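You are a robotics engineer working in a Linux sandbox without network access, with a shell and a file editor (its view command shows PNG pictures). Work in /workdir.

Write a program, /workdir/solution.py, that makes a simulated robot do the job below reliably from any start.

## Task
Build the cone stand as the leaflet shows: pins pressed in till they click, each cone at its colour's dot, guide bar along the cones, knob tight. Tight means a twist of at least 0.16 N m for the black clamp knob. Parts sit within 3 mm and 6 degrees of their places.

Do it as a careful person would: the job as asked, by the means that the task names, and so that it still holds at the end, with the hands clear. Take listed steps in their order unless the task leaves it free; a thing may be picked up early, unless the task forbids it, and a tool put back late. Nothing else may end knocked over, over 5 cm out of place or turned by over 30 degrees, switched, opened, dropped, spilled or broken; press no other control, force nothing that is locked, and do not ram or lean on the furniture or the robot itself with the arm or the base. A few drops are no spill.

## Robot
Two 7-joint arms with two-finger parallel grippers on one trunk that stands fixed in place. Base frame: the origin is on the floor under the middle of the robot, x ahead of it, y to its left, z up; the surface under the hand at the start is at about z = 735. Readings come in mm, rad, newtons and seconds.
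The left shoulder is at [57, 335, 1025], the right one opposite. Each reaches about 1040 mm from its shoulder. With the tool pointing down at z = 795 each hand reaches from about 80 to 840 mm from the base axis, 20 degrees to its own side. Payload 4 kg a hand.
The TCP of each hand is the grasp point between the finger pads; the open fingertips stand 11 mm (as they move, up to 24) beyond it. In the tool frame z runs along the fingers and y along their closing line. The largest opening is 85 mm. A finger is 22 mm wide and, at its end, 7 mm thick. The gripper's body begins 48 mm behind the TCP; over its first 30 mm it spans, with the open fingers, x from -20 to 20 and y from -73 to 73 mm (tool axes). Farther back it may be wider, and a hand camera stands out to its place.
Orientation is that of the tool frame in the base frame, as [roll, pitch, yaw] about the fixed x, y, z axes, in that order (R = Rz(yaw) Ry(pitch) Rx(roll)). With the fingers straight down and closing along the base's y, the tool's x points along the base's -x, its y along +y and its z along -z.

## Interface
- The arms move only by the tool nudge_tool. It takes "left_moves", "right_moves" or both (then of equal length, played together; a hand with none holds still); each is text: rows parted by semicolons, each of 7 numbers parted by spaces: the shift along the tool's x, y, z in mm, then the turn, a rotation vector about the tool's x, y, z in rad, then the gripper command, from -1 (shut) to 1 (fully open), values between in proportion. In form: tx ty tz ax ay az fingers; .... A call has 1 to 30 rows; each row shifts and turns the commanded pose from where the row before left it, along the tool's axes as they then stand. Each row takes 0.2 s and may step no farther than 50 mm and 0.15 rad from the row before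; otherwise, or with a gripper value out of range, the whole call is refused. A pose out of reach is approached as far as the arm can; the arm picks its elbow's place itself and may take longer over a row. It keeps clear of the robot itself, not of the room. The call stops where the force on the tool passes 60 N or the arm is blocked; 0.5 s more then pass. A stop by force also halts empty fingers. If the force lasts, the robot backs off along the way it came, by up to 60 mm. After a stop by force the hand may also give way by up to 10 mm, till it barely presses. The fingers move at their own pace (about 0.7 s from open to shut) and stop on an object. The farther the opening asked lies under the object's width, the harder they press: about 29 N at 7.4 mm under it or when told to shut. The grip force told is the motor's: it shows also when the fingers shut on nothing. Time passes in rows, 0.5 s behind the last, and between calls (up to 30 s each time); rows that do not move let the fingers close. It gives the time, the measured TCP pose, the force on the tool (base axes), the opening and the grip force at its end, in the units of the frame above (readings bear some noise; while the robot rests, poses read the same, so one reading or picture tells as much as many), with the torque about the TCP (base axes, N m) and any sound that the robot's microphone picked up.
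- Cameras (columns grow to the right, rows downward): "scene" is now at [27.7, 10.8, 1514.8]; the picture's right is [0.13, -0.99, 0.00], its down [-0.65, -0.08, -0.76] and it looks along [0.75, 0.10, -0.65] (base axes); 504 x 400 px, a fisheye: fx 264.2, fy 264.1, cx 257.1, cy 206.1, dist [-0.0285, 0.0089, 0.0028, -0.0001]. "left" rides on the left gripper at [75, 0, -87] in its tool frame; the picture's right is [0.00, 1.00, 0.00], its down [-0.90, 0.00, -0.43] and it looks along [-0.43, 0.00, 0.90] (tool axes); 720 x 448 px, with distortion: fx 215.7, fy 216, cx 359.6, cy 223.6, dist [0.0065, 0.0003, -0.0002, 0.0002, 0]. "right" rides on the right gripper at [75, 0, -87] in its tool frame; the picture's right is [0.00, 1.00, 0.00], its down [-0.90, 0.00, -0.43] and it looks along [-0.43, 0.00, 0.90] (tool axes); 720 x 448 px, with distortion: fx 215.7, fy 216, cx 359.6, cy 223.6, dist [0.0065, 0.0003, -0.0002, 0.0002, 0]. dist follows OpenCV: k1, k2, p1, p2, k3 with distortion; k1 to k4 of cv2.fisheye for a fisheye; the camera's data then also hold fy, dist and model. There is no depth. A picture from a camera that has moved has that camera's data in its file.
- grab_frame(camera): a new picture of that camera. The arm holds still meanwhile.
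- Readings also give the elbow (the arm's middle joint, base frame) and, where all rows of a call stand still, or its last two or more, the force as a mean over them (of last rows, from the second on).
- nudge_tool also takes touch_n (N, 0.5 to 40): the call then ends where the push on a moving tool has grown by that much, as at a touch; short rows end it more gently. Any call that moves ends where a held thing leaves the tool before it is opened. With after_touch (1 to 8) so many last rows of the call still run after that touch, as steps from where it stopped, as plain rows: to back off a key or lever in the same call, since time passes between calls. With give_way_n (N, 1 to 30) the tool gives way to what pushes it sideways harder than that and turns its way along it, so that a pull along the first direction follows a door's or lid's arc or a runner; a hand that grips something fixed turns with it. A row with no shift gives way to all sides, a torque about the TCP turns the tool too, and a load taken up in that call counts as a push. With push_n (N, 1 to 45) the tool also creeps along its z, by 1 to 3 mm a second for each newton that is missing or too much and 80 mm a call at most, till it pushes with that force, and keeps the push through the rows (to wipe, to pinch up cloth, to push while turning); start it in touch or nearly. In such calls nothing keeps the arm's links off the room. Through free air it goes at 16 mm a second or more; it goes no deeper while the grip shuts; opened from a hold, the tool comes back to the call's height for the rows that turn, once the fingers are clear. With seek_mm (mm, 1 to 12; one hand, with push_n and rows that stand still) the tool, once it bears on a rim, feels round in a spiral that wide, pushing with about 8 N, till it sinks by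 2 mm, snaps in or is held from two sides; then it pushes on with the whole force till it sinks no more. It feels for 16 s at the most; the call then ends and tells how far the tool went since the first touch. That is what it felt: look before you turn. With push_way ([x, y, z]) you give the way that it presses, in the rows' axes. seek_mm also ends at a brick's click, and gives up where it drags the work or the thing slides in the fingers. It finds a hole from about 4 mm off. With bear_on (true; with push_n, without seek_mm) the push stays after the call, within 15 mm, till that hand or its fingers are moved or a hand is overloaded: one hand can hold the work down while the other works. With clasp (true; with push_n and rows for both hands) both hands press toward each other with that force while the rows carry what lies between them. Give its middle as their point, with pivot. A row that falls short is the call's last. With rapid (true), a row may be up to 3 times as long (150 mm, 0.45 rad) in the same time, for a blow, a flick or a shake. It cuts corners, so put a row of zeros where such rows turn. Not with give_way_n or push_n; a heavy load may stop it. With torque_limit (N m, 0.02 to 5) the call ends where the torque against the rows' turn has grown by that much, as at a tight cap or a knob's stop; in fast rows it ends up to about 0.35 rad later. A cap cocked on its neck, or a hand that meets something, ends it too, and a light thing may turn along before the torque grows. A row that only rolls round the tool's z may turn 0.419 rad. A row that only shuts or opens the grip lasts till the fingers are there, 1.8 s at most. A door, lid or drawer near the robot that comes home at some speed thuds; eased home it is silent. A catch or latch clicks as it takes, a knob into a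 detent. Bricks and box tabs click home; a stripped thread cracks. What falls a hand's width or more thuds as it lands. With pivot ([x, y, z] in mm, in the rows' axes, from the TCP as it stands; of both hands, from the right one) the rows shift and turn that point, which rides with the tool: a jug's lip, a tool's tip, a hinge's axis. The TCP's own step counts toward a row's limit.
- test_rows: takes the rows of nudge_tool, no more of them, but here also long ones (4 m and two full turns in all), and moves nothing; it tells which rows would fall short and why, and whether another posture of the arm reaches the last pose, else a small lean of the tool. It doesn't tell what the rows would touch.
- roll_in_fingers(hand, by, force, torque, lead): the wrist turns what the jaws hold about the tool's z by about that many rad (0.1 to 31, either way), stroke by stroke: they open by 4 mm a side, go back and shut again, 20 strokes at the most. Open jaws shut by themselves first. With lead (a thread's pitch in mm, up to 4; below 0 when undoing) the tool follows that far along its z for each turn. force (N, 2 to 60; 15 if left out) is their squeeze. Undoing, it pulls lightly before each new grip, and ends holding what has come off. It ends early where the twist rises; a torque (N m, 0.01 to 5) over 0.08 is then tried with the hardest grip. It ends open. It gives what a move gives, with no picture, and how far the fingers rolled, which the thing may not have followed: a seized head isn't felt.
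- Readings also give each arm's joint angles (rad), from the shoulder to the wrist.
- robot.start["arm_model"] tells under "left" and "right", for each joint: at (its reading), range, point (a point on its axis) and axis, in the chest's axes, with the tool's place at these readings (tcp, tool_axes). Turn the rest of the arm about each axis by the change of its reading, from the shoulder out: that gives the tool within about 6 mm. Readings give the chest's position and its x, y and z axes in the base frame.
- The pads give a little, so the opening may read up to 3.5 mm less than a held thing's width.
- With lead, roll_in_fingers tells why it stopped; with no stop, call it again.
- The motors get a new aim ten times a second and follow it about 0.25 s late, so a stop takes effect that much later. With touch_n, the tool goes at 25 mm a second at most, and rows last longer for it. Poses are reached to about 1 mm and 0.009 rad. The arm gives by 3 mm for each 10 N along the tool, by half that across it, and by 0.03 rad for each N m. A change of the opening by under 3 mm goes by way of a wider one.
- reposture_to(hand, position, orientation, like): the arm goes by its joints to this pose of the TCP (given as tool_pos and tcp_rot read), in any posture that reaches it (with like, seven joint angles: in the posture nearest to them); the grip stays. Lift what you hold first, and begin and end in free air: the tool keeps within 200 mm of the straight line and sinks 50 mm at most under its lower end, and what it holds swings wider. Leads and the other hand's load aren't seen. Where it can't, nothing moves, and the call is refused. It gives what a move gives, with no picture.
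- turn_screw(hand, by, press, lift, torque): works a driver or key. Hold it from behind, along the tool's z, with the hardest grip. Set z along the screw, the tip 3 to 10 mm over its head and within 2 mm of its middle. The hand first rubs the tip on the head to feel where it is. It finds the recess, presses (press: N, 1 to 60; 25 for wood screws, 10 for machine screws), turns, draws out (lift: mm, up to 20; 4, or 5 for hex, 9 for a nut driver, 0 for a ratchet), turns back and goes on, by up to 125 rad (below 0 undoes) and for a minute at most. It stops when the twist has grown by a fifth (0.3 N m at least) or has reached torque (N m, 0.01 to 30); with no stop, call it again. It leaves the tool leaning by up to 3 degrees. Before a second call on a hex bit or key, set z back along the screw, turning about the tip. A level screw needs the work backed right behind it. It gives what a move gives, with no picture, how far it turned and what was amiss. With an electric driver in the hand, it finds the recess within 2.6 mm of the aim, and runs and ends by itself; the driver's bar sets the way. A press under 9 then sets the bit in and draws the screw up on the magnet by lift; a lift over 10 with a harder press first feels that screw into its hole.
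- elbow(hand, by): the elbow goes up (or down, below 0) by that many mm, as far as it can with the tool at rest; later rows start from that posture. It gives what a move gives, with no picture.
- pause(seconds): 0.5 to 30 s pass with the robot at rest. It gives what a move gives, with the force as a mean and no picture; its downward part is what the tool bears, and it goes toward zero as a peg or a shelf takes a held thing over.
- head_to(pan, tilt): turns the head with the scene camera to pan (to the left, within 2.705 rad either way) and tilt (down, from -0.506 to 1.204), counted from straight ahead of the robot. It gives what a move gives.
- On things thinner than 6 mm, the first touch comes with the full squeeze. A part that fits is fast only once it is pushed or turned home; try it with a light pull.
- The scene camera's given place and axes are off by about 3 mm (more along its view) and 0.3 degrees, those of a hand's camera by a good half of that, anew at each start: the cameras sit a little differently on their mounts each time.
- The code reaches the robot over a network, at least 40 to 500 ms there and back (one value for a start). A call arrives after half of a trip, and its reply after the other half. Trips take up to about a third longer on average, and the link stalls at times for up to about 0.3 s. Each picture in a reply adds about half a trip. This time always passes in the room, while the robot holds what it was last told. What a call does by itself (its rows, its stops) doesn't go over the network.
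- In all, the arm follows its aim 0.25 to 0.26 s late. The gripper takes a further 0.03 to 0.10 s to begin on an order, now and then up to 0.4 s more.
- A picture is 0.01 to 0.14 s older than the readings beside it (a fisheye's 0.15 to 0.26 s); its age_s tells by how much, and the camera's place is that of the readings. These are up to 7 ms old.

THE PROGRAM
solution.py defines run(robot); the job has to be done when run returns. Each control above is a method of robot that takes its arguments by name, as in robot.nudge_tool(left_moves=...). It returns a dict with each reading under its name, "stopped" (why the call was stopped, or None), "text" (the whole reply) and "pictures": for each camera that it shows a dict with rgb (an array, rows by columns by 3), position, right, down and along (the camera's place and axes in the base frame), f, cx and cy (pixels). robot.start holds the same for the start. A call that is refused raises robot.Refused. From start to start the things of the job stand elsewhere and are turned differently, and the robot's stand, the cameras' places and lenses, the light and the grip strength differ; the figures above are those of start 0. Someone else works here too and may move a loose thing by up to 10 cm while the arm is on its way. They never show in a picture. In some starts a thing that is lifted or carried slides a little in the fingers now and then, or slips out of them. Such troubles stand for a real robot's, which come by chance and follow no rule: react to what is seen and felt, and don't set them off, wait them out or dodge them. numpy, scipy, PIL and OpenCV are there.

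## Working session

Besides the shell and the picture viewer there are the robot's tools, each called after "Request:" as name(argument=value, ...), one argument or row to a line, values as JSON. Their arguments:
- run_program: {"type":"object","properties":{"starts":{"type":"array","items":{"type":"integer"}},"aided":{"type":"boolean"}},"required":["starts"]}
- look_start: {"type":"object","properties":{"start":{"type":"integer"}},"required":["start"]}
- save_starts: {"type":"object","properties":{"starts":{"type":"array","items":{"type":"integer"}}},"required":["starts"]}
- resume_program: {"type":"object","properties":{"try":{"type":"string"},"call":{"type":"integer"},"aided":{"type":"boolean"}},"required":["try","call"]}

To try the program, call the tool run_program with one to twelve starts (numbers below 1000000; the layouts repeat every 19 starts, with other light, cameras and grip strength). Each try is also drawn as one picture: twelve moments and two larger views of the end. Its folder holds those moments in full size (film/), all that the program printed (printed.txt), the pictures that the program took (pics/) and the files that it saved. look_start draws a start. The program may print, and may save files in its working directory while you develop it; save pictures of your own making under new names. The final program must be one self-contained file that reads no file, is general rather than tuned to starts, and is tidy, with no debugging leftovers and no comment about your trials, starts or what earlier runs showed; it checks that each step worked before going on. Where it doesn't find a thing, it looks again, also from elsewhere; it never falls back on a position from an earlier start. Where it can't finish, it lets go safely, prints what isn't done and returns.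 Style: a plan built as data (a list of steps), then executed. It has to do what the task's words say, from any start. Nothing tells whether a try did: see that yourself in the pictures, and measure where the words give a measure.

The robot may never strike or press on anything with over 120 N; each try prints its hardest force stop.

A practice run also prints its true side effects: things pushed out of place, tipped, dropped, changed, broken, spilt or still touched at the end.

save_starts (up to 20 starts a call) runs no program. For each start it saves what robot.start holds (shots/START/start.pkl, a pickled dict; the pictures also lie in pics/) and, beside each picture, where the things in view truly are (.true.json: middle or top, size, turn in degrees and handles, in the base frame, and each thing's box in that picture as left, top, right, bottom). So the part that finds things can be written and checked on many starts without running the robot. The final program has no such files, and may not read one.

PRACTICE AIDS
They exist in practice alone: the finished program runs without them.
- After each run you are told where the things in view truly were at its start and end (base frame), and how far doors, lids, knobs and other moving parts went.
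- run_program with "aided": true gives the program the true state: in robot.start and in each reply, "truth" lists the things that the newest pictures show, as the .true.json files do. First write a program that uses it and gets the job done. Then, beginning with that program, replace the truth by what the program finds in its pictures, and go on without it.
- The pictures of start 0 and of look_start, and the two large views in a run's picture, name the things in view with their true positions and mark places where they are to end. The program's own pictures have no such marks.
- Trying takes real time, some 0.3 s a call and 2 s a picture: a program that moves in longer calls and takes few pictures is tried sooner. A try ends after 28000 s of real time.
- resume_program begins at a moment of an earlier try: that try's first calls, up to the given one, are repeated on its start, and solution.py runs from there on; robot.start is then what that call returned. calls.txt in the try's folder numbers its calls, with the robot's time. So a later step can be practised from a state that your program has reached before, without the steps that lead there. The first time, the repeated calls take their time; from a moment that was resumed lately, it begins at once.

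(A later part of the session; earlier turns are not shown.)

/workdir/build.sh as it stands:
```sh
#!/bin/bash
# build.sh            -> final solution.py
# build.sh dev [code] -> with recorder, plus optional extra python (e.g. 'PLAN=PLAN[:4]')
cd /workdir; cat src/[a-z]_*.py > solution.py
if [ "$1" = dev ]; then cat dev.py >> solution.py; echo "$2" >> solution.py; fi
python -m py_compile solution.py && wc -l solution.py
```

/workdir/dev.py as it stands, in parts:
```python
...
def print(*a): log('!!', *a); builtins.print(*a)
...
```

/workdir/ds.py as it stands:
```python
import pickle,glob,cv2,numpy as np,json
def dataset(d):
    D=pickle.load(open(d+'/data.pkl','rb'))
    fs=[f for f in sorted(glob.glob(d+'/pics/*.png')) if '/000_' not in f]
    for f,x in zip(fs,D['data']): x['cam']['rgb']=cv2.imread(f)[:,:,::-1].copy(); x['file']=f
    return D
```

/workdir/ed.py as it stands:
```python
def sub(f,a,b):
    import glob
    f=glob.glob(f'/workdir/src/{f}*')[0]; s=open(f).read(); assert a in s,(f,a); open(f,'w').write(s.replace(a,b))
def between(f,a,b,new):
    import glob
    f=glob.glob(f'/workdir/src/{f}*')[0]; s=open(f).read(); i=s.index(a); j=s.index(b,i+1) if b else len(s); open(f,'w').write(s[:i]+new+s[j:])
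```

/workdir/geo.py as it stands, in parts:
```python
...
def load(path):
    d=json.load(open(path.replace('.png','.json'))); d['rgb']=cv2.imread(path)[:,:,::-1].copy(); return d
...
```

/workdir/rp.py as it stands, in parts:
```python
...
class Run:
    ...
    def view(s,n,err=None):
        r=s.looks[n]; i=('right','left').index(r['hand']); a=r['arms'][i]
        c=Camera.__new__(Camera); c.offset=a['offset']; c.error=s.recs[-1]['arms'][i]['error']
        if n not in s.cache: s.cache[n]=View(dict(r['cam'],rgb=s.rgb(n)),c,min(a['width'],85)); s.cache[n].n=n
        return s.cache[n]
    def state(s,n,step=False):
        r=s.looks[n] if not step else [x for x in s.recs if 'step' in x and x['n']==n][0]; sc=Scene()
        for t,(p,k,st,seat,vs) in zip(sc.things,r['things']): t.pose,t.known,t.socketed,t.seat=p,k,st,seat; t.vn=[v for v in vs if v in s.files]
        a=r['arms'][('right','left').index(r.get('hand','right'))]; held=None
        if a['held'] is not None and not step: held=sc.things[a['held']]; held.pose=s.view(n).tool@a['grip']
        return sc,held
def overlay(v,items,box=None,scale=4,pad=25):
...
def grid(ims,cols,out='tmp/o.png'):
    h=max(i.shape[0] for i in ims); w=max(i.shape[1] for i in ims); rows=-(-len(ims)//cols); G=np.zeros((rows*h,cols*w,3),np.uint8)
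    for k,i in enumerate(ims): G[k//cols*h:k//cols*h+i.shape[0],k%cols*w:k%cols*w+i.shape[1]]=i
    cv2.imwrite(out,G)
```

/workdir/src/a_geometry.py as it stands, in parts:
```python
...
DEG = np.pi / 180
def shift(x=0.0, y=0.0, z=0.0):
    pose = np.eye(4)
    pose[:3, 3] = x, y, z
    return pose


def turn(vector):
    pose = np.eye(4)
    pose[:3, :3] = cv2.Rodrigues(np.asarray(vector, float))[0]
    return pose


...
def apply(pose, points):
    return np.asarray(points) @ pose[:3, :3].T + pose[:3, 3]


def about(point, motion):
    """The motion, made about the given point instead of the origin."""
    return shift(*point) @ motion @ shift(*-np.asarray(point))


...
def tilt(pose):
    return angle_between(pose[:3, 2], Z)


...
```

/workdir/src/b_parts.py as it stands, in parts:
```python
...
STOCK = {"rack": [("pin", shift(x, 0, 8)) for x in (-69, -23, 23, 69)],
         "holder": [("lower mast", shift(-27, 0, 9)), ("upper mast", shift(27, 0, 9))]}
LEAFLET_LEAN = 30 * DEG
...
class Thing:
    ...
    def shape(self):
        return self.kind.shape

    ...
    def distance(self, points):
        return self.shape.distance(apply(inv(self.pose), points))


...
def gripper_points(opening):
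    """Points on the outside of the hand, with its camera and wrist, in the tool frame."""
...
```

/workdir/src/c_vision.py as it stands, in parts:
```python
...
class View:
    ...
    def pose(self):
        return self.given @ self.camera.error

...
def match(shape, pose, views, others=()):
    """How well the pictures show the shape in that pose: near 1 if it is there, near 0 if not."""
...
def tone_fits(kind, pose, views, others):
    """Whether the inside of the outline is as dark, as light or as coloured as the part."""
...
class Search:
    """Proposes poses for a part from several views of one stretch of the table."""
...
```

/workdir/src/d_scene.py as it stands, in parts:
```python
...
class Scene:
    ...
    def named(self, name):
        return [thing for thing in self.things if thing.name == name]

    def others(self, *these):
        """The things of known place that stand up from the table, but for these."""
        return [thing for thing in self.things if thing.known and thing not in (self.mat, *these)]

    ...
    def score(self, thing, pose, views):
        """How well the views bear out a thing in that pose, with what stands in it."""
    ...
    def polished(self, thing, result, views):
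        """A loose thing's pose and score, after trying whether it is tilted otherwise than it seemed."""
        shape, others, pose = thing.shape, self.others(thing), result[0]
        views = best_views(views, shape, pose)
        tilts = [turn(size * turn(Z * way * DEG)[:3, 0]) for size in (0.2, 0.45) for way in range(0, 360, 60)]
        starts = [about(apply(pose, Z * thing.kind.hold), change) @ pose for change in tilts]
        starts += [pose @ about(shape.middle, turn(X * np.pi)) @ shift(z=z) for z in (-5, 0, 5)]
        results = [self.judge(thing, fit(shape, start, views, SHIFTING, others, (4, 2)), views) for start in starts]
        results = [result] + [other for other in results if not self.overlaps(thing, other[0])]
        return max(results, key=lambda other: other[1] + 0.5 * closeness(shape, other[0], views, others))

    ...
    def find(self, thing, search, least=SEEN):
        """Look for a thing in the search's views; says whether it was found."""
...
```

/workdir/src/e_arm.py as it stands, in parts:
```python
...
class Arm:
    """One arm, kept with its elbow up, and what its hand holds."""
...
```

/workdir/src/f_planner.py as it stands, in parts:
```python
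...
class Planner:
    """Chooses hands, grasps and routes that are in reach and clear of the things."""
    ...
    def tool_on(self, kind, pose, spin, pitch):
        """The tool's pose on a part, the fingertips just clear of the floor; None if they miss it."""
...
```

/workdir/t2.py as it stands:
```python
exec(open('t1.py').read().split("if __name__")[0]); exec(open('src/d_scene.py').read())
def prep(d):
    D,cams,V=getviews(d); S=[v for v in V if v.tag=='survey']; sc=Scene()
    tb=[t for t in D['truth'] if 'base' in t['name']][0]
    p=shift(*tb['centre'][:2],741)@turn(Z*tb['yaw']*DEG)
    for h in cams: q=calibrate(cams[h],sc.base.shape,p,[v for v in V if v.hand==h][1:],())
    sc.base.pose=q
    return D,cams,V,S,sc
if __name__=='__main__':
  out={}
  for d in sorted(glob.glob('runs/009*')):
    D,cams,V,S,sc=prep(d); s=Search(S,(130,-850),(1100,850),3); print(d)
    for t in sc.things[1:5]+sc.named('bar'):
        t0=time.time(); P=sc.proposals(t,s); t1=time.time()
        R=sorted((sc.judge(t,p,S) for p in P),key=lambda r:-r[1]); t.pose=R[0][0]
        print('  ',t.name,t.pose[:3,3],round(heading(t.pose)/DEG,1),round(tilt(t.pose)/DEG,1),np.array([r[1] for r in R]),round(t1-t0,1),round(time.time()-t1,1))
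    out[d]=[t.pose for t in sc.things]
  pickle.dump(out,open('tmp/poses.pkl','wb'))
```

```bash
cd /workdir && pkill -f t4.py; cat tmp/t4.txt; cat > t4.py <<'EOF'
exec(open('t2.py').read().split("\nif __name__")[0])
def truthname(n):
    for k in ('pad','insert','lower mast','upper mast','bar','knob','pin','base'):
        if k in n: return k
    return n.split()[0]+' cone'
def compare(t,truth):
    c=[x for x in truth if truthname(x['name'])==t.name]
    if not c: return 0,t.middle
    x=min(c,key=lambda x:norm(x['centre']-t.middle)); return max(norm(x['centre']-t.middle),abs(x['tilt']-tilt(t.pose)/DEG)/2),f"{t.middle-x['centre']} tilt {x['tilt']}"
def one(d):
    cv2.setNumThreads(1); L=[]
    D,cams,V,S,sc=prep(d); sc.base.known=True; S=[v for v in V if v.tag!='close']; s=Search(S,(130,-850),(1100,850),3); T0=time.time()
    for t in sc.things[1:]:
        if t.known: continue
        if not sc.find(t,s): L.append(f'  MISSING {t.name}'); continue
        best=sc.score(t,t.pose,t.views); e,txt=compare(t,D['truth'])
        if e>2 or best<.55 or t.loose and tilt(t.pose)>DEG: L.append(f'   {t.name} {txt} t{tilt(t.pose)/DEG:.0f} {best:.2f}')
    print(d,round(time.time()-T0),*L,sep='\n',flush=True); return d,[t.pose for t in sc.things]
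if __name__=='__main__':
  from multiprocessing import Pool
  pickle.dump(dict(Pool(2).map(one,sorted(glob.glob('runs/009*')),1)),open('tmp/poses.pkl','wb'))
EOF
OMP_NUM_THREADS=1 timeout 570 python t4.py
```

```text
runs/009_start20
115
   mat [ 564.99 -109.81  738.  ] t0 0.54
   green cone [ 1.35  0.51 -0.21] tilt 11 t10 0.62
   insert [0.19 0.08 0.32] tilt 17 t17 0.85
runs/009_start22
120
   blue cone [1.01 0.42 0.65] tilt 10 t8 0.71
   knob [ 315.24 -457.55  747.38] t23 0.70
runs/009_start23
105
   green cone [ 1.16 -1.94 -0.57] tilt 94 t94 0.71
   pad [ 0.02 -0.25  0.47] tilt 12 t11 0.78
runs/009_start24
112
   holder [ 265.38 -224.78  752.  ] t0 0.54
   knob [ 288.23 -409.23  747.38] t17 0.71
runs/009_start26
104
   holder [ 364.74 -224.88  752.  ] t0 0.54
   red cone [-0.43  1.16  0.38] tilt 94 t94 0.65
   pad [-0.74  0.19  0.99] tilt 7 t8 0.70
   insert [ 0.18 -0.11  0.26] tilt 17 t17 0.81
   insert [-0.38  0.13  0.25] tilt 17 t16 0.81
   knob [ 306.98 -387.62  751.29] t10 0.77
runs/009_start27
105
   holder [ 364.79 -225.48  752.  ] t0 0.52
   blue cone [-1.28  0.41  0.42] tilt 94 t94 0.75
   pad [-0.58 -0.77  1.06] tilt 7 t9 0.87
   pad [0.29 0.11 0.22] tilt 13 t13 0.83
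   pad [-0.22  0.06  0.37] tilt 7 t173 0.77
   pad [0.1  0.78 0.36] tilt 12 t14 0.73
   insert [ 0.    0.05 -0.42] tilt 19 t19 0.82
runs/009_start31
103
   holder [ 415.09 -325.18  752.  ] t0 0.55
   red cone [ 0.51 -0.28 -1.16] tilt 78 t79 0.67
   yellow cone [ 0.47 -0.35  0.51] tilt 9 t9 0.66
   insert [ 0.17 -0.18 -0.05] tilt 14 t15 0.73
runs/009_start35
103
   holder [ 415.31 -325.05  752.  ] t0 0.54
   red cone [ 0.12  1.11 -0.57] tilt 94 t94 0.74
   pad [-0.3  -0.13  0.52] tilt 0 t178 0.86
   pad [0.54 0.74 0.96] tilt 7 t7 0.76
```

```bash
cd /workdir && cat > tmp/e.py <<'EOF'
import sys; sys.path.insert(0,'/workdir')
from ed import *
sub('d_','''        starts += [pose @ about(shape.middle, turn(X * np.pi)) @ shift(z=z) for z in (-5, 0, 5)]
''','''        if abs(pose[2, 2]) < 0.7:
            starts += [pose @ about(shape.middle, turn(X * np.pi)) @ shift(z=z) for z in (-5, 0, 5)]
''')
EOF
python tmp/e.py; python - <<'EOF'
import pickle
exec(''.join(open(f'src/{n}.py').read() for n in ['a_geometry','b_parts']))
P=pickle.load(open('tmp/poses.pkl','rb'))
for d in P: P[d]=[p@about([0,0,6],turn(X*np.pi)) if p[2,2]<-.9 else p for p in P[d]]
pickle.dump(P,open('tmp/poses.pkl','wb'))
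EOF
./build.sh; (python t7.py 22 & python t7.py 31; wait); ./build.sh dev
```

```text
1781 solution.py
runs/009_start31 [590.4 -60.1 751. ]
   pad at -55 mm red cone [ 517.5 -564.3  768.8] 79 right 5.8 2.7 0.7 tilts 4 20 stage [ 634.9 -340.8  768.8] [-1.   0.  -0.1]
   insert at -135 mm insert [569.2 390.8 756. ] 15 left 0.4 0.3 0.0 tilts 15 0 
   red cone at its dot red cone [ 587.  -340.8  765.4] 94 right 11.3 3.8 5.5 tilts 34 60 
  jumps 168 79
runs/009_start22 [547.5 -23.4 751. ]
   knob onto the stud knob [ 315.2 -457.5  747.4] 23 right 9.3 0.6 0.2 tilts 12 12 stage [435.5 209.4 741. ] [0. 0. 1.]
  jumps 166 89
1855 solution.py
```

```bash
cd /workdir && ls runs | tail -4 && ./build.sh dev && tail -3 solution.py && pgrep -fa "python t"
```

```text
011_start31
011_start35
012_start24
012_start31
1855 solution.py
def mini(f, name, height): Fitter.install(f, name, 'red', height)
MINI = PLAN[:2] + [Step(n, mini, (n, h)) for n, h in (('pin', 6), ('pad', 20), ('insert', 32), ('red cone', 32))] + PLAN[-6:]
```

Request:
run_program(
  starts=[38,42,43,45],
  aided=true,
)

```text
start 38: the program ran to its end; ended at 883 s after 380 calls; force stops 0; side effects: none; picture: runs/013_start38/film.png
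truly, at the start (base frame, mm): cone stand base middle [640.0, -110.0, 751.0], turned -90.0 degrees; grey felt pad middle [480.0, 254.0, 747.0], turned -54.0 degrees; white cone insert middle [487.0, -194.0, 758.0], turned 6.0 degrees; yellow overlock cone middle [648.0, -354.0, 789.0], turned 112.0 degrees; grey felt pad middle [568.0, 384.0, 741.0], turned -3.0 degrees; white cone insert middle [412.0, -247.0, 758.0], turned -132.0 degrees; green overlock cone middle [769.0, 266.0, 787.0], turned 123.0 degrees; grey felt pad middle [486.0, -263.0, 747.0], turned -153.0 degrees; white cone insert middle [584.0, 186.0, 758.0], turned -156.0 degrees; red overlock cone middle [698.0, -479.0, 789.0], turned -37.0 degrees; grey felt pad middle [564.0, -602.0, 741.0], turned 140.0 degrees; white cone insert middle [754.0, 347.0, 755.0], turned 31.0 degrees; blue overlock cone middle [721.0, 134.0, 789.0], turned 80.0 degrees; black lower mast middle [465.0, -402.0, 804.0], turned -90.0 degrees; silver upper mast middle [465.0, -348.0, 806.0], turned -90.0 degrees; thread guide bar middle [561.0, -91.0, 747.0], turned -91.0 degrees
truly, at the end (base frame, mm): cone stand base middle [640.0, -110.0, 751.0], turned -90.0 degrees; grey felt pad middle [641.0, 25.0, 767.0], turned -69.0 degrees; yellow overlock cone middle [641.0, 25.0, 821.0], turned 112.0 degrees; grey felt pad middle [640.0, -55.0, 767.0], turned -48.0 degrees; green overlock cone middle [640.0, -55.0, 821.0], turned 152.0 degrees; grey felt pad middle [640.0, -246.0, 767.0], turned -153.0 degrees; red overlock cone middle [641.0, -165.0, 821.0], turned -37.0 degrees; blue overlock cone middle [640.0, -245.0, 821.0], turned 80.0 degrees; black lower mast middle [640.0, -110.0, 802.0], turned 0.0 degrees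; silver upper mast middle [640.0, -110.0, 899.0], turned -90.0 degrees; thread guide bar middle [561.0, -91.0, 747.0], turned -91.0 degrees; black clamp knob middle [403.0, -489.0, 750.0], turned 137.0 degrees; mast holder middle [465.0, -375.0, 752.0], turned -90.0 degrees
guide bar onto the mast: no bar can be reached
guide bar onto the mast: no bar can be reached
guide bar onto the mast: no bar can be reached
guide bar onto the mast: no bar can be reached
guide bar onto the mast: no bar can be reached
guide bar onto the mast: no bar can be reached
Not done: guide bar onto the mast; knob onto the stud; knob tight; guide bar along the cones
clock 883.4 real 1360

start 42: the program ran to its end; ended at 1258 s after 435 calls; force stops 0; side effects: none; picture: runs/013_start42/film.png
truly, at the start (base frame, mm): cone stand base middle [640.0, -110.0, 751.0], turned -90.0 degrees; grey felt pad middle [471.0, 173.0, 747.0], turned -148.0 degrees; white cone insert middle [403.0, -288.0, 758.0], turned 85.0 degrees; yellow overlock cone middle [591.0, -358.0, 789.0], turned 175.0 degrees; grey felt pad middle [570.0, 401.0, 741.0], turned 71.0 degrees; white cone insert middle [565.0, -426.0, 758.0], turned 58.0 degrees; green overlock cone middle [663.0, 403.0, 760.0], turned 170.0 degrees; grey felt pad middle [489.0, -498.0, 747.0], turned -89.0 degrees; white cone insert middle [750.0, 138.0, 758.0], turned 18.0 degrees; red overlock cone middle [701.0, -546.0, 789.0], turned 48.0 degrees; grey felt pad middle [758.0, -346.0, 746.0], turned 37.0 degrees; white cone insert middle [434.0, 402.0, 752.0], turned 70.0 degrees; blue overlock cone middle [664.0, 125.0, 789.0], turned -105.0 degrees; black lower mast middle [465.0, -402.0, 804.0],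 turned -90.0 degrees; silver upper mast middle [465.0, -348.0, 806.0], turned -90.0 degrees; thread guide bar middle [540.0, -110.0, 747.0], turned -90.0 degrees
truly, at the end (base frame, mm): cone stand base middle [640.0, -110.0, 751.0], turned -90.0 degrees; grey felt pad middle [640.0, 25.0, 767.0], turned -179.0 degrees; yellow overlock cone middle [641.0, 25.0, 821.0], turned 175.0 degrees; grey felt pad middle [640.0, -55.0, 767.0], turned 27.0 degrees; white cone insert middle [641.0, -245.0, 790.0], turned 58.0 degrees; green overlock cone middle [641.0, -54.0, 821.0], turned -177.0 degrees; grey felt pad middle [640.0, -164.0, 767.0], turned -30.0 degrees; red overlock cone middle [641.0, -164.0, 821.0], turned 48.0 degrees; grey felt pad middle [640.0, -244.0, 767.0], turned 68.0 degrees; blue overlock cone middle [641.0, -245.0, 821.0], turned -105.0 degrees; black lower mast middle [640.0, -110.0, 802.0], turned -3.0 degrees; silver upper mast middle [640.0, -110.0, 899.0], turned -89.0 degrees; thread guide bar middle [640.0, -109.0, 937.0], turned -90.0 degrees; cone pin middle [640.0, -245.0, 786.0], turned -89.0 degrees; black clamp knob middle [640.0, -110.0, 952.0], turned -36.0 degrees; mast holder middle [465.0, -374.0, 752.0], turned -90.0 degrees
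The cone stand is built.
clock 1257.7 real 2586

start 43: the program ran to its end; ended at 1200 s after 425 calls; force stops 0; side effects: none; picture: runs/013_start43/film.png
truly, at the start (base frame, mm): cone stand base middle [482.0, 73.0, 751.0], turned 90.0 degrees; grey felt pad middle [353.0, 397.0, 747.0], turned -13.0 degrees; white cone insert middle [229.0, -48.0, 758.0], turned -4.0 degrees; yellow overlock cone middle [482.0, -155.0, 789.0], turned -173.0 degrees; grey felt pad middle [528.0, 409.0, 747.0], turned -29.0 degrees; white cone insert middle [238.0, -103.0, 758.0], turned 116.0 degrees; green overlock cone middle [434.0, 478.0, 789.0], turned -166.0 degrees; grey felt pad middle [409.0, -310.0, 747.0], turned -8.0 degrees; white cone insert middle [389.0, 323.0, 758.0], turned 150.0 degrees; red overlock cone middle [511.0, -352.0, 789.0], turned -95.0 degrees; grey felt pad middle [370.0, -235.0, 747.0], turned -90.0 degrees; white cone insert middle [202.0, 450.0, 758.0], turned 81.0 degrees; blue overlock cone middle [529.0, 298.0, 789.0], turned -14.0 degrees; black lower mast middle [265.0, -252.0, 804.0], turned -90.0 degrees; silver upper mast middle [265.0, -198.0, 806.0], turned -90.0 degrees; thread guide bar middle [340.0, 40.0, 747.0], turned -90.0 degrees
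truly, at the end (base frame, mm): cone stand base middle [482.0, 73.0, 751.0], turned 90.0 degrees; grey felt pad middle [482.0, 128.0, 767.0], turned -43.0 degrees; yellow overlock cone middle [483.0, -62.0, 821.0], turned -173.0 degrees; grey felt pad middle [481.0, 208.0, 767.0], turned -75.0 degrees; green overlock cone middle [482.0, 18.0, 821.0], turned 134.0 degrees; grey felt pad middle [482.0, 18.0, 767.0], turned -7.0 degrees; red overlock cone middle [483.0, 128.0, 821.0], turned -95.0 degrees; grey felt pad middle [482.0, -62.0, 767.0], turned -90.0 degrees; blue overlock cone middle [482.0, 209.0, 821.0], turned -59.0 degrees; black lower mast middle [482.0, 73.0, 802.0], turned -90.0 degrees; silver upper mast middle [482.0, 73.0, 899.0], turned -90.0 degrees; thread guide bar middle [482.0, 73.0, 937.0], turned -90.0 degrees; black clamp knob middle [287.0, -410.0, 747.0], turned -115.0 degrees; mast holder middle [265.0, -225.0, 752.0], turned -90.0 degrees
knob onto the stud: the knob is not where it was
knob onto the stud: the robot refused a move: it found no way there; nothing moved
knob onto the stud: the robot refused a move: it found no way there; nothing moved
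knob onto the stud: the robot refused a move: it found no way there; nothing moved
knob onto the stud: the robot refused a move: it found no way there; nothing moved
knob onto the stud: the robot refused a move: it found no way there; nothing moved
Not done: knob onto the stud; knob tight; guide bar along the cones
clock 1200.0 real 1808

start 45: the program ran to its end; ended at 1022 s after 400 calls; force stops 0; side effects: none; picture: runs/013_start45/film.png
truly, at the start (base frame, mm): cone stand base middle [540.0, 40.0, 751.0], turned -90.0 degrees; grey felt pad middle [517.0, 315.0, 747.0], turned -88.0 degrees; white cone insert middle [287.0, 23.0, 756.0], turned 77.0 degrees; yellow overlock cone middle [575.0, -282.0, 789.0], turned -75.0 degrees; grey felt pad middle [368.0, 332.0, 747.0], turned 51.0 degrees; white cone insert middle [287.0, -270.0, 756.0], turned 97.0 degrees; green overlock cone middle [511.0, 473.0, 789.0], turned -26.0 degrees; grey felt pad middle [675.0, -211.0, 744.0], turned 91.0 degrees; white cone insert middle [641.0, 89.0, 758.0], turned 89.0 degrees; red overlock cone middle [600.0, -474.0, 759.0], turned -3.0 degrees; grey felt pad middle [344.0, -88.0, 747.0], turned 30.0 degrees; white cone insert middle [521.0, 388.0, 758.0], turned -114.0 degrees; blue overlock cone middle [653.0, 348.0, 789.0], turned -147.0 degrees; black lower mast middle [365.0, -252.0, 804.0], turned -90.0 degrees; silver upper mast middle [365.0, -198.0, 806.0], turned -90.0 degrees; thread guide bar middle [440.0, 40.0, 747.0], turned -90.0 degrees
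truly, at the end (base frame, mm): cone stand base middle [540.0, 40.0, 751.0], turned -90.0 degrees; grey felt pad middle [540.0, 175.0, 767.0], turned -89.0 degrees; yellow overlock cone middle [540.0, 175.0, 821.0], turned -75.0 degrees; grey felt pad middle [540.0, 95.0, 767.0], turned 5.0 degrees; green overlock cone middle [541.0, 95.0, 821.0], turned -86.0 degrees; grey felt pad middle [540.0, -95.0, 767.0], turned 111.0 degrees; red overlock cone middle [540.0, -14.0, 821.0], turned 60.0 degrees; grey felt pad middle [540.0, -15.0, 767.0], turned 30.0 degrees; blue overlock cone middle [540.0, -95.0, 821.0], turned 172.0 degrees; black lower mast middle [365.0, -252.0, 804.0], turned -90.0 degrees; silver upper mast middle [365.0, -198.0, 806.0], turned -90.0 degrees; thread guide bar middle [440.0, 40.0, 747.0], turned -90.0 degrees; black clamp knob middle [306.0, -389.0, 750.0], turned 134.0 degrees; mast holder middle [365.0, -225.0, 752.0], turned -90.0 degrees
red cone at its dot: the red cone slipped out of the right hand
black mast into the base: the lower mast is not where it was
black mast into the base: the lower mast is not where it was
black mast into the base: the lower mast is not where it was
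black mast into the base: the lower mast is not where it was
black mast into the base: the lower mast is not where it was
black mast into the base: the lower mast is not where it was
Not done: black mast into the base; silver mast into the black one; guide bar onto the mast; knob onto the stud; knob tight; guide bar along the cones
clock 1021.7 real 1496
```

```bash
cd /workdir; cat > st.sh <<'EOF'
#!/bin/bash
# st.sh RUN 'step title' N [exclude]: first N log lines from that step on
awk -v t="== $2" 'index($0,t)==1{f=1} f' runs/$1/log.txt | grep -v -E "${4:-repost}" | sed -e 's/stopped in row/STOP/; s/ (right hand)//; s/ (left hand)//; s/: the force on the tool changed//; s/  */ /g' | cut -c1-${W:-170} | head -$3
EOF
chmod +x st.sh; W=330 ./st.sh 013_start43 'knob onto' 22 xxx; echo; ./st.sh 013_start45 'black mast' 16
```

```text
== knob onto the stud call 396 clock 957.1 real 1420
 first_move knob [ 287.6 -412.4 747.2] 10.7 right z[-1. -5.3 -8.4] x[ 1.6 8.2 -5.4] stage [339.6 17.9 741. ] [0. 0. 1.]
 first_move knob [ 287.6 -412.4 747.2] 10.7 right z[-1. -5.3 -8.4] x[ 1.6 8.2 -5.4] stage [339.6 17.9 741. ] [0. 0. 1.]
 397 +31.5 r rows2 [0. 0. 0.] g45 @[481.2 73.7 999.6] F[-0.1 -0.1 1. ] w44.8/0.0 
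 398 +2.9 r repost e[-0.1 -0.1 0.2] dj0.03 j7=0.8 @[ 444.6 -187.2 963.5] F[-0.7 0.1 1.3] w44.8/0.1 
 399 +2.4 r repost e[-0.1 0.2 0.3] dj0.03 j7=0.7 @[ 289.4 -402.4 939.5] F[-0.5 -0.2 1.2] w44.8/0.2 
 400 +2.1 r repost e[ 0.1 -0.2 0.3] dj0.02 j7=0.3 @[ 289.6 -402.8 813.6] F[-1.1 -0.6 0.2] w44.8/0.0 
 401 look right
 confirm knob True [ 287.8 -412.8 747.2] t45.0 0.46
 first_move knob [ 287.8 -412.8 747.2] 10.7 right z[-0.6 -5.4 -8.4] x[ 1. 8.3 -5.4] stage [339.6 17.9 741. ] [0. 0. 1.]
 402 +21.1 r repost e[0.3 0. 0. ] dj0.08 j7=0.2 @[ 289.3 -403. 811.9] F[0.7 0.6 0.1] w44.8/0.0 
 403 +3.1 r rows12 [24.5 0. 37.7] g45 touch_n=4.5 @[ 288.7 -403.2 767.6] F[0.3 0.3 0.5] w44.8/0.1 
 404 look right
 confirm knob False [ 287.8 -412.8 747.2] t45.0 0.22
!! knob onto the stud: the knob is not where it was
 405 +4.9 r rows9 [-24.5 0. -37.7] g45 touch_n=8.0 @[ 288.1 -402.8 812.3] F[-0.2 0.1 0.5] w44.8/0.1 
 406 +2.0 r repost e[ 0.1 -0.1 -0. ] dj0.04 j7=0.5 @[ 289.1 -403.1 889.2] F[ 0.4 -0.6 0.2] w44.8/0.1 
 407 +5.2 r repost e[0. 0.6 0.2] dj0.05 j7=-0.9 @[ 245.7 -440.7 913.5] F[ 0.2 -0.1 -0.6] w44.8/0.1 
 408 +5.2 r repost e[ 0.3 -0.2 -0.4] dj0.09 j7=-2.5 @[ 238.1 -470.3 954.6] F[0.6 0.4 0. ] w44.8/0.1 
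 409 +1.7 r rows2 [0. 0. 0.] g85 @[ 238.1 -470.2 954.6] F[ 0.2 0.1 -0.6] w85.2/0.1 
 410 look right
 411 +2.2 r repost e[ 0.2 0.2 -0.1] dj0.11 j7=-2.9 @[ 338. -412.6 954.9] F[ 0.4 0.3 -0.1] w85.2/0.0 

== black mast into the base call 344 clock 871.8 real 1345
 first_move lower mast [ 365.1 -251.6 804. ] 0.1 right z[ -0. -0. -10.] x[10. 0. -0.]
 first_move lower mast [ 365.1 -251.6 804. ] 0.1 right z[ -0. -0. -10.] x[10. 0. -0.]
 345 +2.4 r rows2 [0. 0. 0.] g32 @[ 314.1 -430.5 1034.8] F[0. 0.9 0.1] w32.4/0.1 
 349 look right
 confirm lower mast False [ 365.1 -251.6 804. ] t0.0 h90.0 ERR [0.1 0.4 0. ] t0 h-90.0 0.00
!! black mast into the base: the lower mast is not where it was
 351 +1.6 r rows2 [0. 0. 0.] g85 @[ 314.8 -321.6 954.7] F[-1.4 -0.1 0.6] w85.2/0.1 
 352 look right
 354 look right
 356 look right
 find lower mast True [ 365.2 -251.5 804. ] t0.0 h90.3 ERR [0.2 0.5 0. ] t0 h-90.0 0.78
 first_move lower mast [ 365.2 -251.5 804. ] 0.1 right z[ -0. -0. -10.] x[10. 0. -0.]
 first_move lower mast [ 365.2 -251.5 804. ] 0.1 right z[ -0. -0. -10.] x[10. 0. -0.]
 357 +2.7 r rows2 [0. 0. 0.] g32 @[ 315. -181.5 954.8] F[ 0. -1.4 0.2] w32.0/0.0 
 359 look right
```

```bash
cd /workdir && W=400 ./st.sh 013_start43 'knob onto' 26 xxx | tail -4; cat > tmp/v.py <<'EOF'
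import sys; sys.path.insert(0,'/workdir')
from rp import *
ims=[]
R=Run('013_start43')
for n in (401,404):
    sc,_=R.state(404); k=sc.things[-1]; v=R.view(n); ims.append(overlay(v,[(k.shape,k.pose)],scale=3,pad=35))
R=Run('013_start45'); sc,_=R.state(349); k=sc.named('lower mast')[0]; v=R.view(349); ims.append(overlay(v,[(k.shape,k.pose)],(200,80,520,330),scale=2))
print(match(k.shape,k.pose,[v],sc.others(k)),tone_fits(k.kind,k.pose,[v],sc.others(k)))
grid(ims,3)
EOF
python tmp/v.py; grep "find knob" runs/013_start43/log.txt
```

```text
 412 look right
 413 +1.8 r repost e[ 0.2 0.2 -0.1] dj0.07 j7=-2.8 @[ 238. -342.6 954.9] F[ 0. -1.2 -0.3] w85.2/0.1 
 414 look right
 find knob True [ 287.7 -411. 748.4] t24.4 0.76
0.8382900285640099 False
  find knob True [ 287.6 -412.4  747.2] t45.0 0.64
  find knob True [ 287.7 -411.   748.4] t24.4 0.76
```

View /workdir/tmp/o.png

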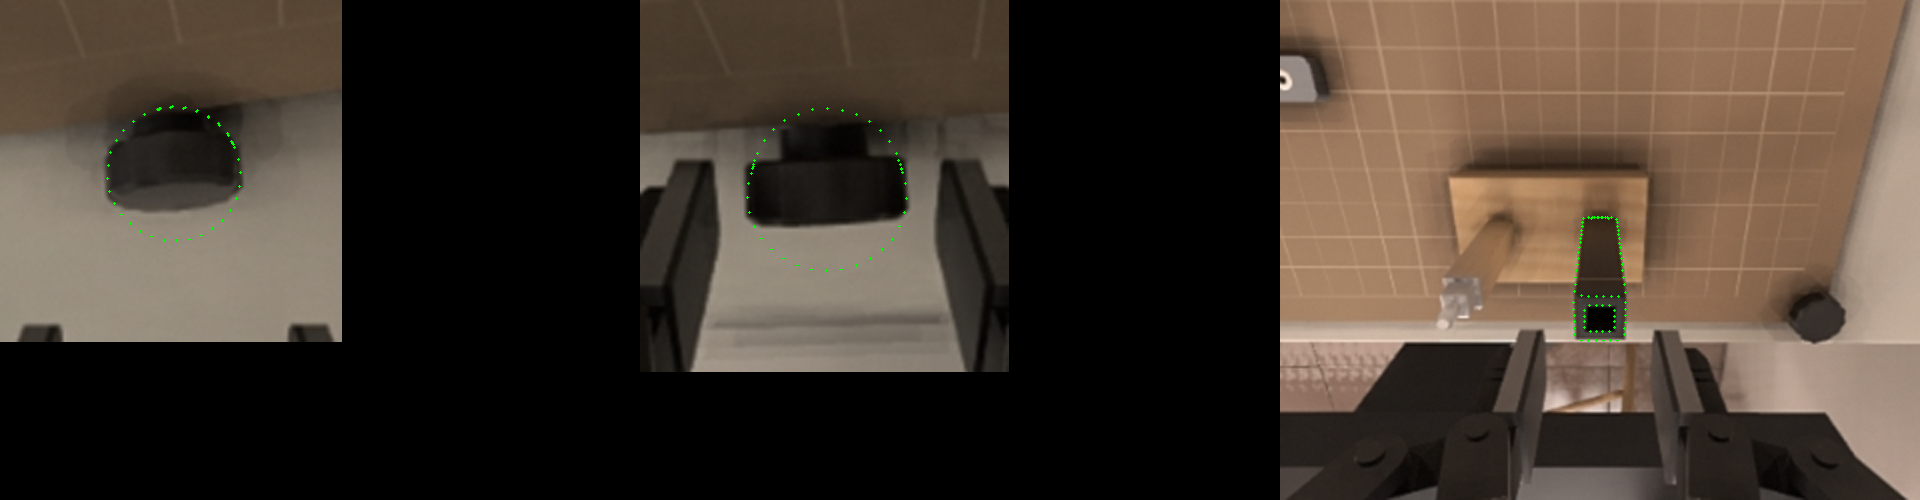

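```bash
cd /workdir && W=420 ./st.sh 013_start43 'knob onto' 42 xxx | tail -16 | sed -E 's/([0-9]\.[0-9]{2})[0-9]+/\1/g'
```

```text
 first_move knob [ 287.7 -411. 748.4] 9.5 left z[ 1.4 -2.2 -9.7] x[ 9.8 -0.7 1.6] stage [ 359.5 -142.1 741. ] [0. 0. 1.]
 first_move knob [ 287.7 -411. 748.4] 9.5 left z[ 1.4 -2.2 -9.7] x[ 9.8 -0.7 1.6] stage [ 359.5 -142.1 741. ] [0. 0. 1.]
 415 +31.5 l rows2 [0. 0. 0.] g45 @[ 279.2 507.5 1034.4] F[ 0. -1.2 1. ] w45.3/0.0 
 416 +10.1 r repost e[-0.1 -0. -0.1] dj0.09 j7=0.4 @[ 313.2 -432.1 1034.9] F[ 0.3 -1. 0.3] w84.7/0.1 
 417 +2.9 l repost e[ 0. -0.2 -0. ] dj0.01 j7=0.0 @[ 529.6 346.5 1037.9] F[-0.3 -0.1 -0.8] w45.3/0.2 
 418 +2.8 l repost e[-0.3 -0.4 -0.5] dj0.03 j7=-0.6 @[578.3 -38.3 986.5] F[ 1.2 0.2 -0.3] w45.3/0.2 
 REFUSED reposture_to {'hand': 'left', 'position': [285.76, -397.12, 893.72], 'orientation': [2.93, -0.16, -0.07], 'like': [1.29, 1.10, 0.0, 0.53, 0.08, 1.24, -1.22]} it found no way there; nothing moved
!! knob onto the stud: the robot refused a move: it found no way there; nothing moved
 first_move knob [ 287.7 -411. 748.4] 9.5 left z[ 1.4 -2.2 -9.7] x[ 9.8 -0.7 1.6] stage [ 359.5 -142.1 741. ] [0. 0. 1.]
 first_move knob [ 287.7 -411. 748.4] 9.5 left z[ 1.4 -2.2 -9.7] x[ 9.8 -0.7 1.6] stage [ 359.5 -142.1 741. ] [0. 0. 1.]
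 REFUSED reposture_to {'hand': 'left', 'position': [285.76, -397.12, 893.72], 'orientation': [2.93, -0.16, -0.07], 'like': [1.29, 1.10, 0.0, 0.53, 0.08, 1.24, -1.22]} it found no way there; nothing moved
!! knob onto the stud: the robot refused a move: it found no way there; nothing moved
 first_move knob [ 287.7 -411. 748.4] 9.5 left z[ 1.4 -2.2 -9.7] x[ 9.8 -0.7 1.6] stage [ 359.5 -142.1 741. ] [0. 0. 1.]
 first_move knob [ 287.7 -411. 748.4] 9.5 left z[ 1.4 -2.2 -9.7] x[ 9.8 -0.7 1.6] stage [ 359.5 -142.1 741. ] [0. 0. 1.]
 REFUSED reposture_to {'hand': 'left', 'position': [285.76, -397.12, 893.72], 'orientation': [2.93, -0.16, -0.07], 'like': [1.29, 1.10, 0.0, 0.53, 0.08, 1.24, -1.22]} it found no way there; nothing moved
!! knob onto the stud: the robot refused a move: it found no way there; nothing moved
```

```bash
cd /workdir && cat >> rp.py <<'EOF'
def planner(R,sc):
    class Rb: pass
    r=Rb(); r.start={f'{h}_{k}':v for h in('left','right') for k,v in(('tool_pos',[400,200 if h=='left' else -200,1050]),('tcp_rot',[np.pi,0,np.pi]),('joint angles',[0]*7))}
    r.start['pictures']={h:json.load(open(f'{R.d}/pics/000_{h}.json')) for h in('left','right')}
    return Planner(sc,[Arm(r,h) for h in('right','left')])
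EOF
cat > tmp/v.py <<'EOF'
import sys; sys.path.insert(0,'/workdir')
from rp import *
R=Run('013_start38'); n=[x for x in R.recs if 'step' in x][-1]['n']; sc,_=R.state(n,True); P=planner(R,sc); b=sc.named('bar')[0]
print(b.pose[:3,3],sc.base.pose[:3,3])
for pitch in (0,24,48,60):
  for op in (34,25):
    tool=P.tool_on(b.kind,b.pose,0,pitch)
    if tool is None: print(pitch,None); continue
    hand=apply(tool,gripper_points(op))
    print(pitch,op,[(o.name,round(min(o.distance(hand+Z*r).min() for r in (0,15,30)),1)) for o in sc.others(b) if min(o.distance(hand+Z*r).min() for r in (0,15,30))<8])
EOF
python tmp/v.py; python - <<'EOF'
import json,glob,numpy as np
for s in range(19):
    T={}
    for f in glob.glob(f'/workdir/shots/{s}/pics/*.true.json'):
        j=json.load(open(f)); j=j if isinstance(j,list) else j.get('things',j)
        for x in j: T[x['name']]=x
    b=T.get('cone stand base'); r=T.get('thread guide bar')
    print(s,b['centre'][:2],b['yaw'],'bar',np.array(r['centre'][:2])-b['centre'][:2],r['yaw'],end=' | ')
EOF
```

```text
[561.5 -91.2 741. ] [ 641.2 -110.5  741. ]
0 34 [('base', np.float64(1.4)), ('lower mast', np.float64(-0.2)), ('upper mast', np.float64(3.3)), ('red cone', np.float64(-4.4)), ('green cone', np.float64(-1.1))]
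0 25 [('base', np.float64(5.4)), ('lower mast', np.float64(-0.2)), ('upper mast', np.float64(3.3)), ('red cone', np.float64(-4.4)), ('green cone', np.float64(-1.1))]
24 34 [('base', np.float64(0.8)), ('lower mast', np.float64(7.4)), ('green cone', np.float64(-8.7))]
24 25 [('base', np.float64(4.5)), ('lower mast', np.float64(7.4)), ('green cone', np.float64(-8.4))]
48 None
48 None
60 34 [('base', np.float64(-3.4)), ('yellow cone', np.float64(-8.2)), ('green cone', np.float64(0.1)), ('pad', np.float64(5.0)), ('insert', np.float64(2.2))]
60 25 [('base', np.float64(-3.7)), ('yellow cone', np.float64(-8.2)), ('green cone', np.float64(0.7)), ('insert', np.float64(2.2))]
0 [640.0, -110.0] -90.0 bar [-79.  19.] -91.0 | 1 [671.0, -101.0] -101.0 bar [-131.   -9.] -90.0 | 2 [590.0, -48.0] -90.0 bar [-100.    0.] -90.0 | 3 [547.0, -23.0] 94.0 bar [-107.   13.] -90.0 | 4 [640.0, -110.0] -90.0 bar [-100.    0.] -90.0 | 5 [482.0, 73.0] 90.0 bar [-142.  -33.] -90.0 | 6 [557.0, 81.0] -93.0 bar [-157.  -26.] -77.0 | 7 [540.0, 40.0] -90.0 bar [-100.    0.] -90.0 | 8 [540.0, 40.0] -90.0 bar [-109.  -78.] 92.0 | 9 [590.0, -60.0] -90.0 bar [-100.    0.] -90.0 | 10 [538.0, -12.0] -90.0 bar [-100.    0.] -90.0 | 11 [498.0, 22.0] -90.0 bar [-84.  35.] -92.0 | 12 [590.0, -60.0] -90.0 bar [-100.    0.] -90.0 | 13 [490.0, 140.0] -90.0 bar [-100.    0.] -90.0 | 14 [540.0, -60.0] -90.0 bar [-100.    0.] -90.0 | 15 [590.0, -60.0] -90.0 bar [-100.    0.] -90.0 | 16 [590.0, -60.0] -90.0 bar [-77. -17.] 88.0 | 17 [501.0, 55.0] -90.0 bar [-100.    0.] -90.0 | 18 [633.0, -62.0] 84.0 bar [-143.    2.] -90.0 | 
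```

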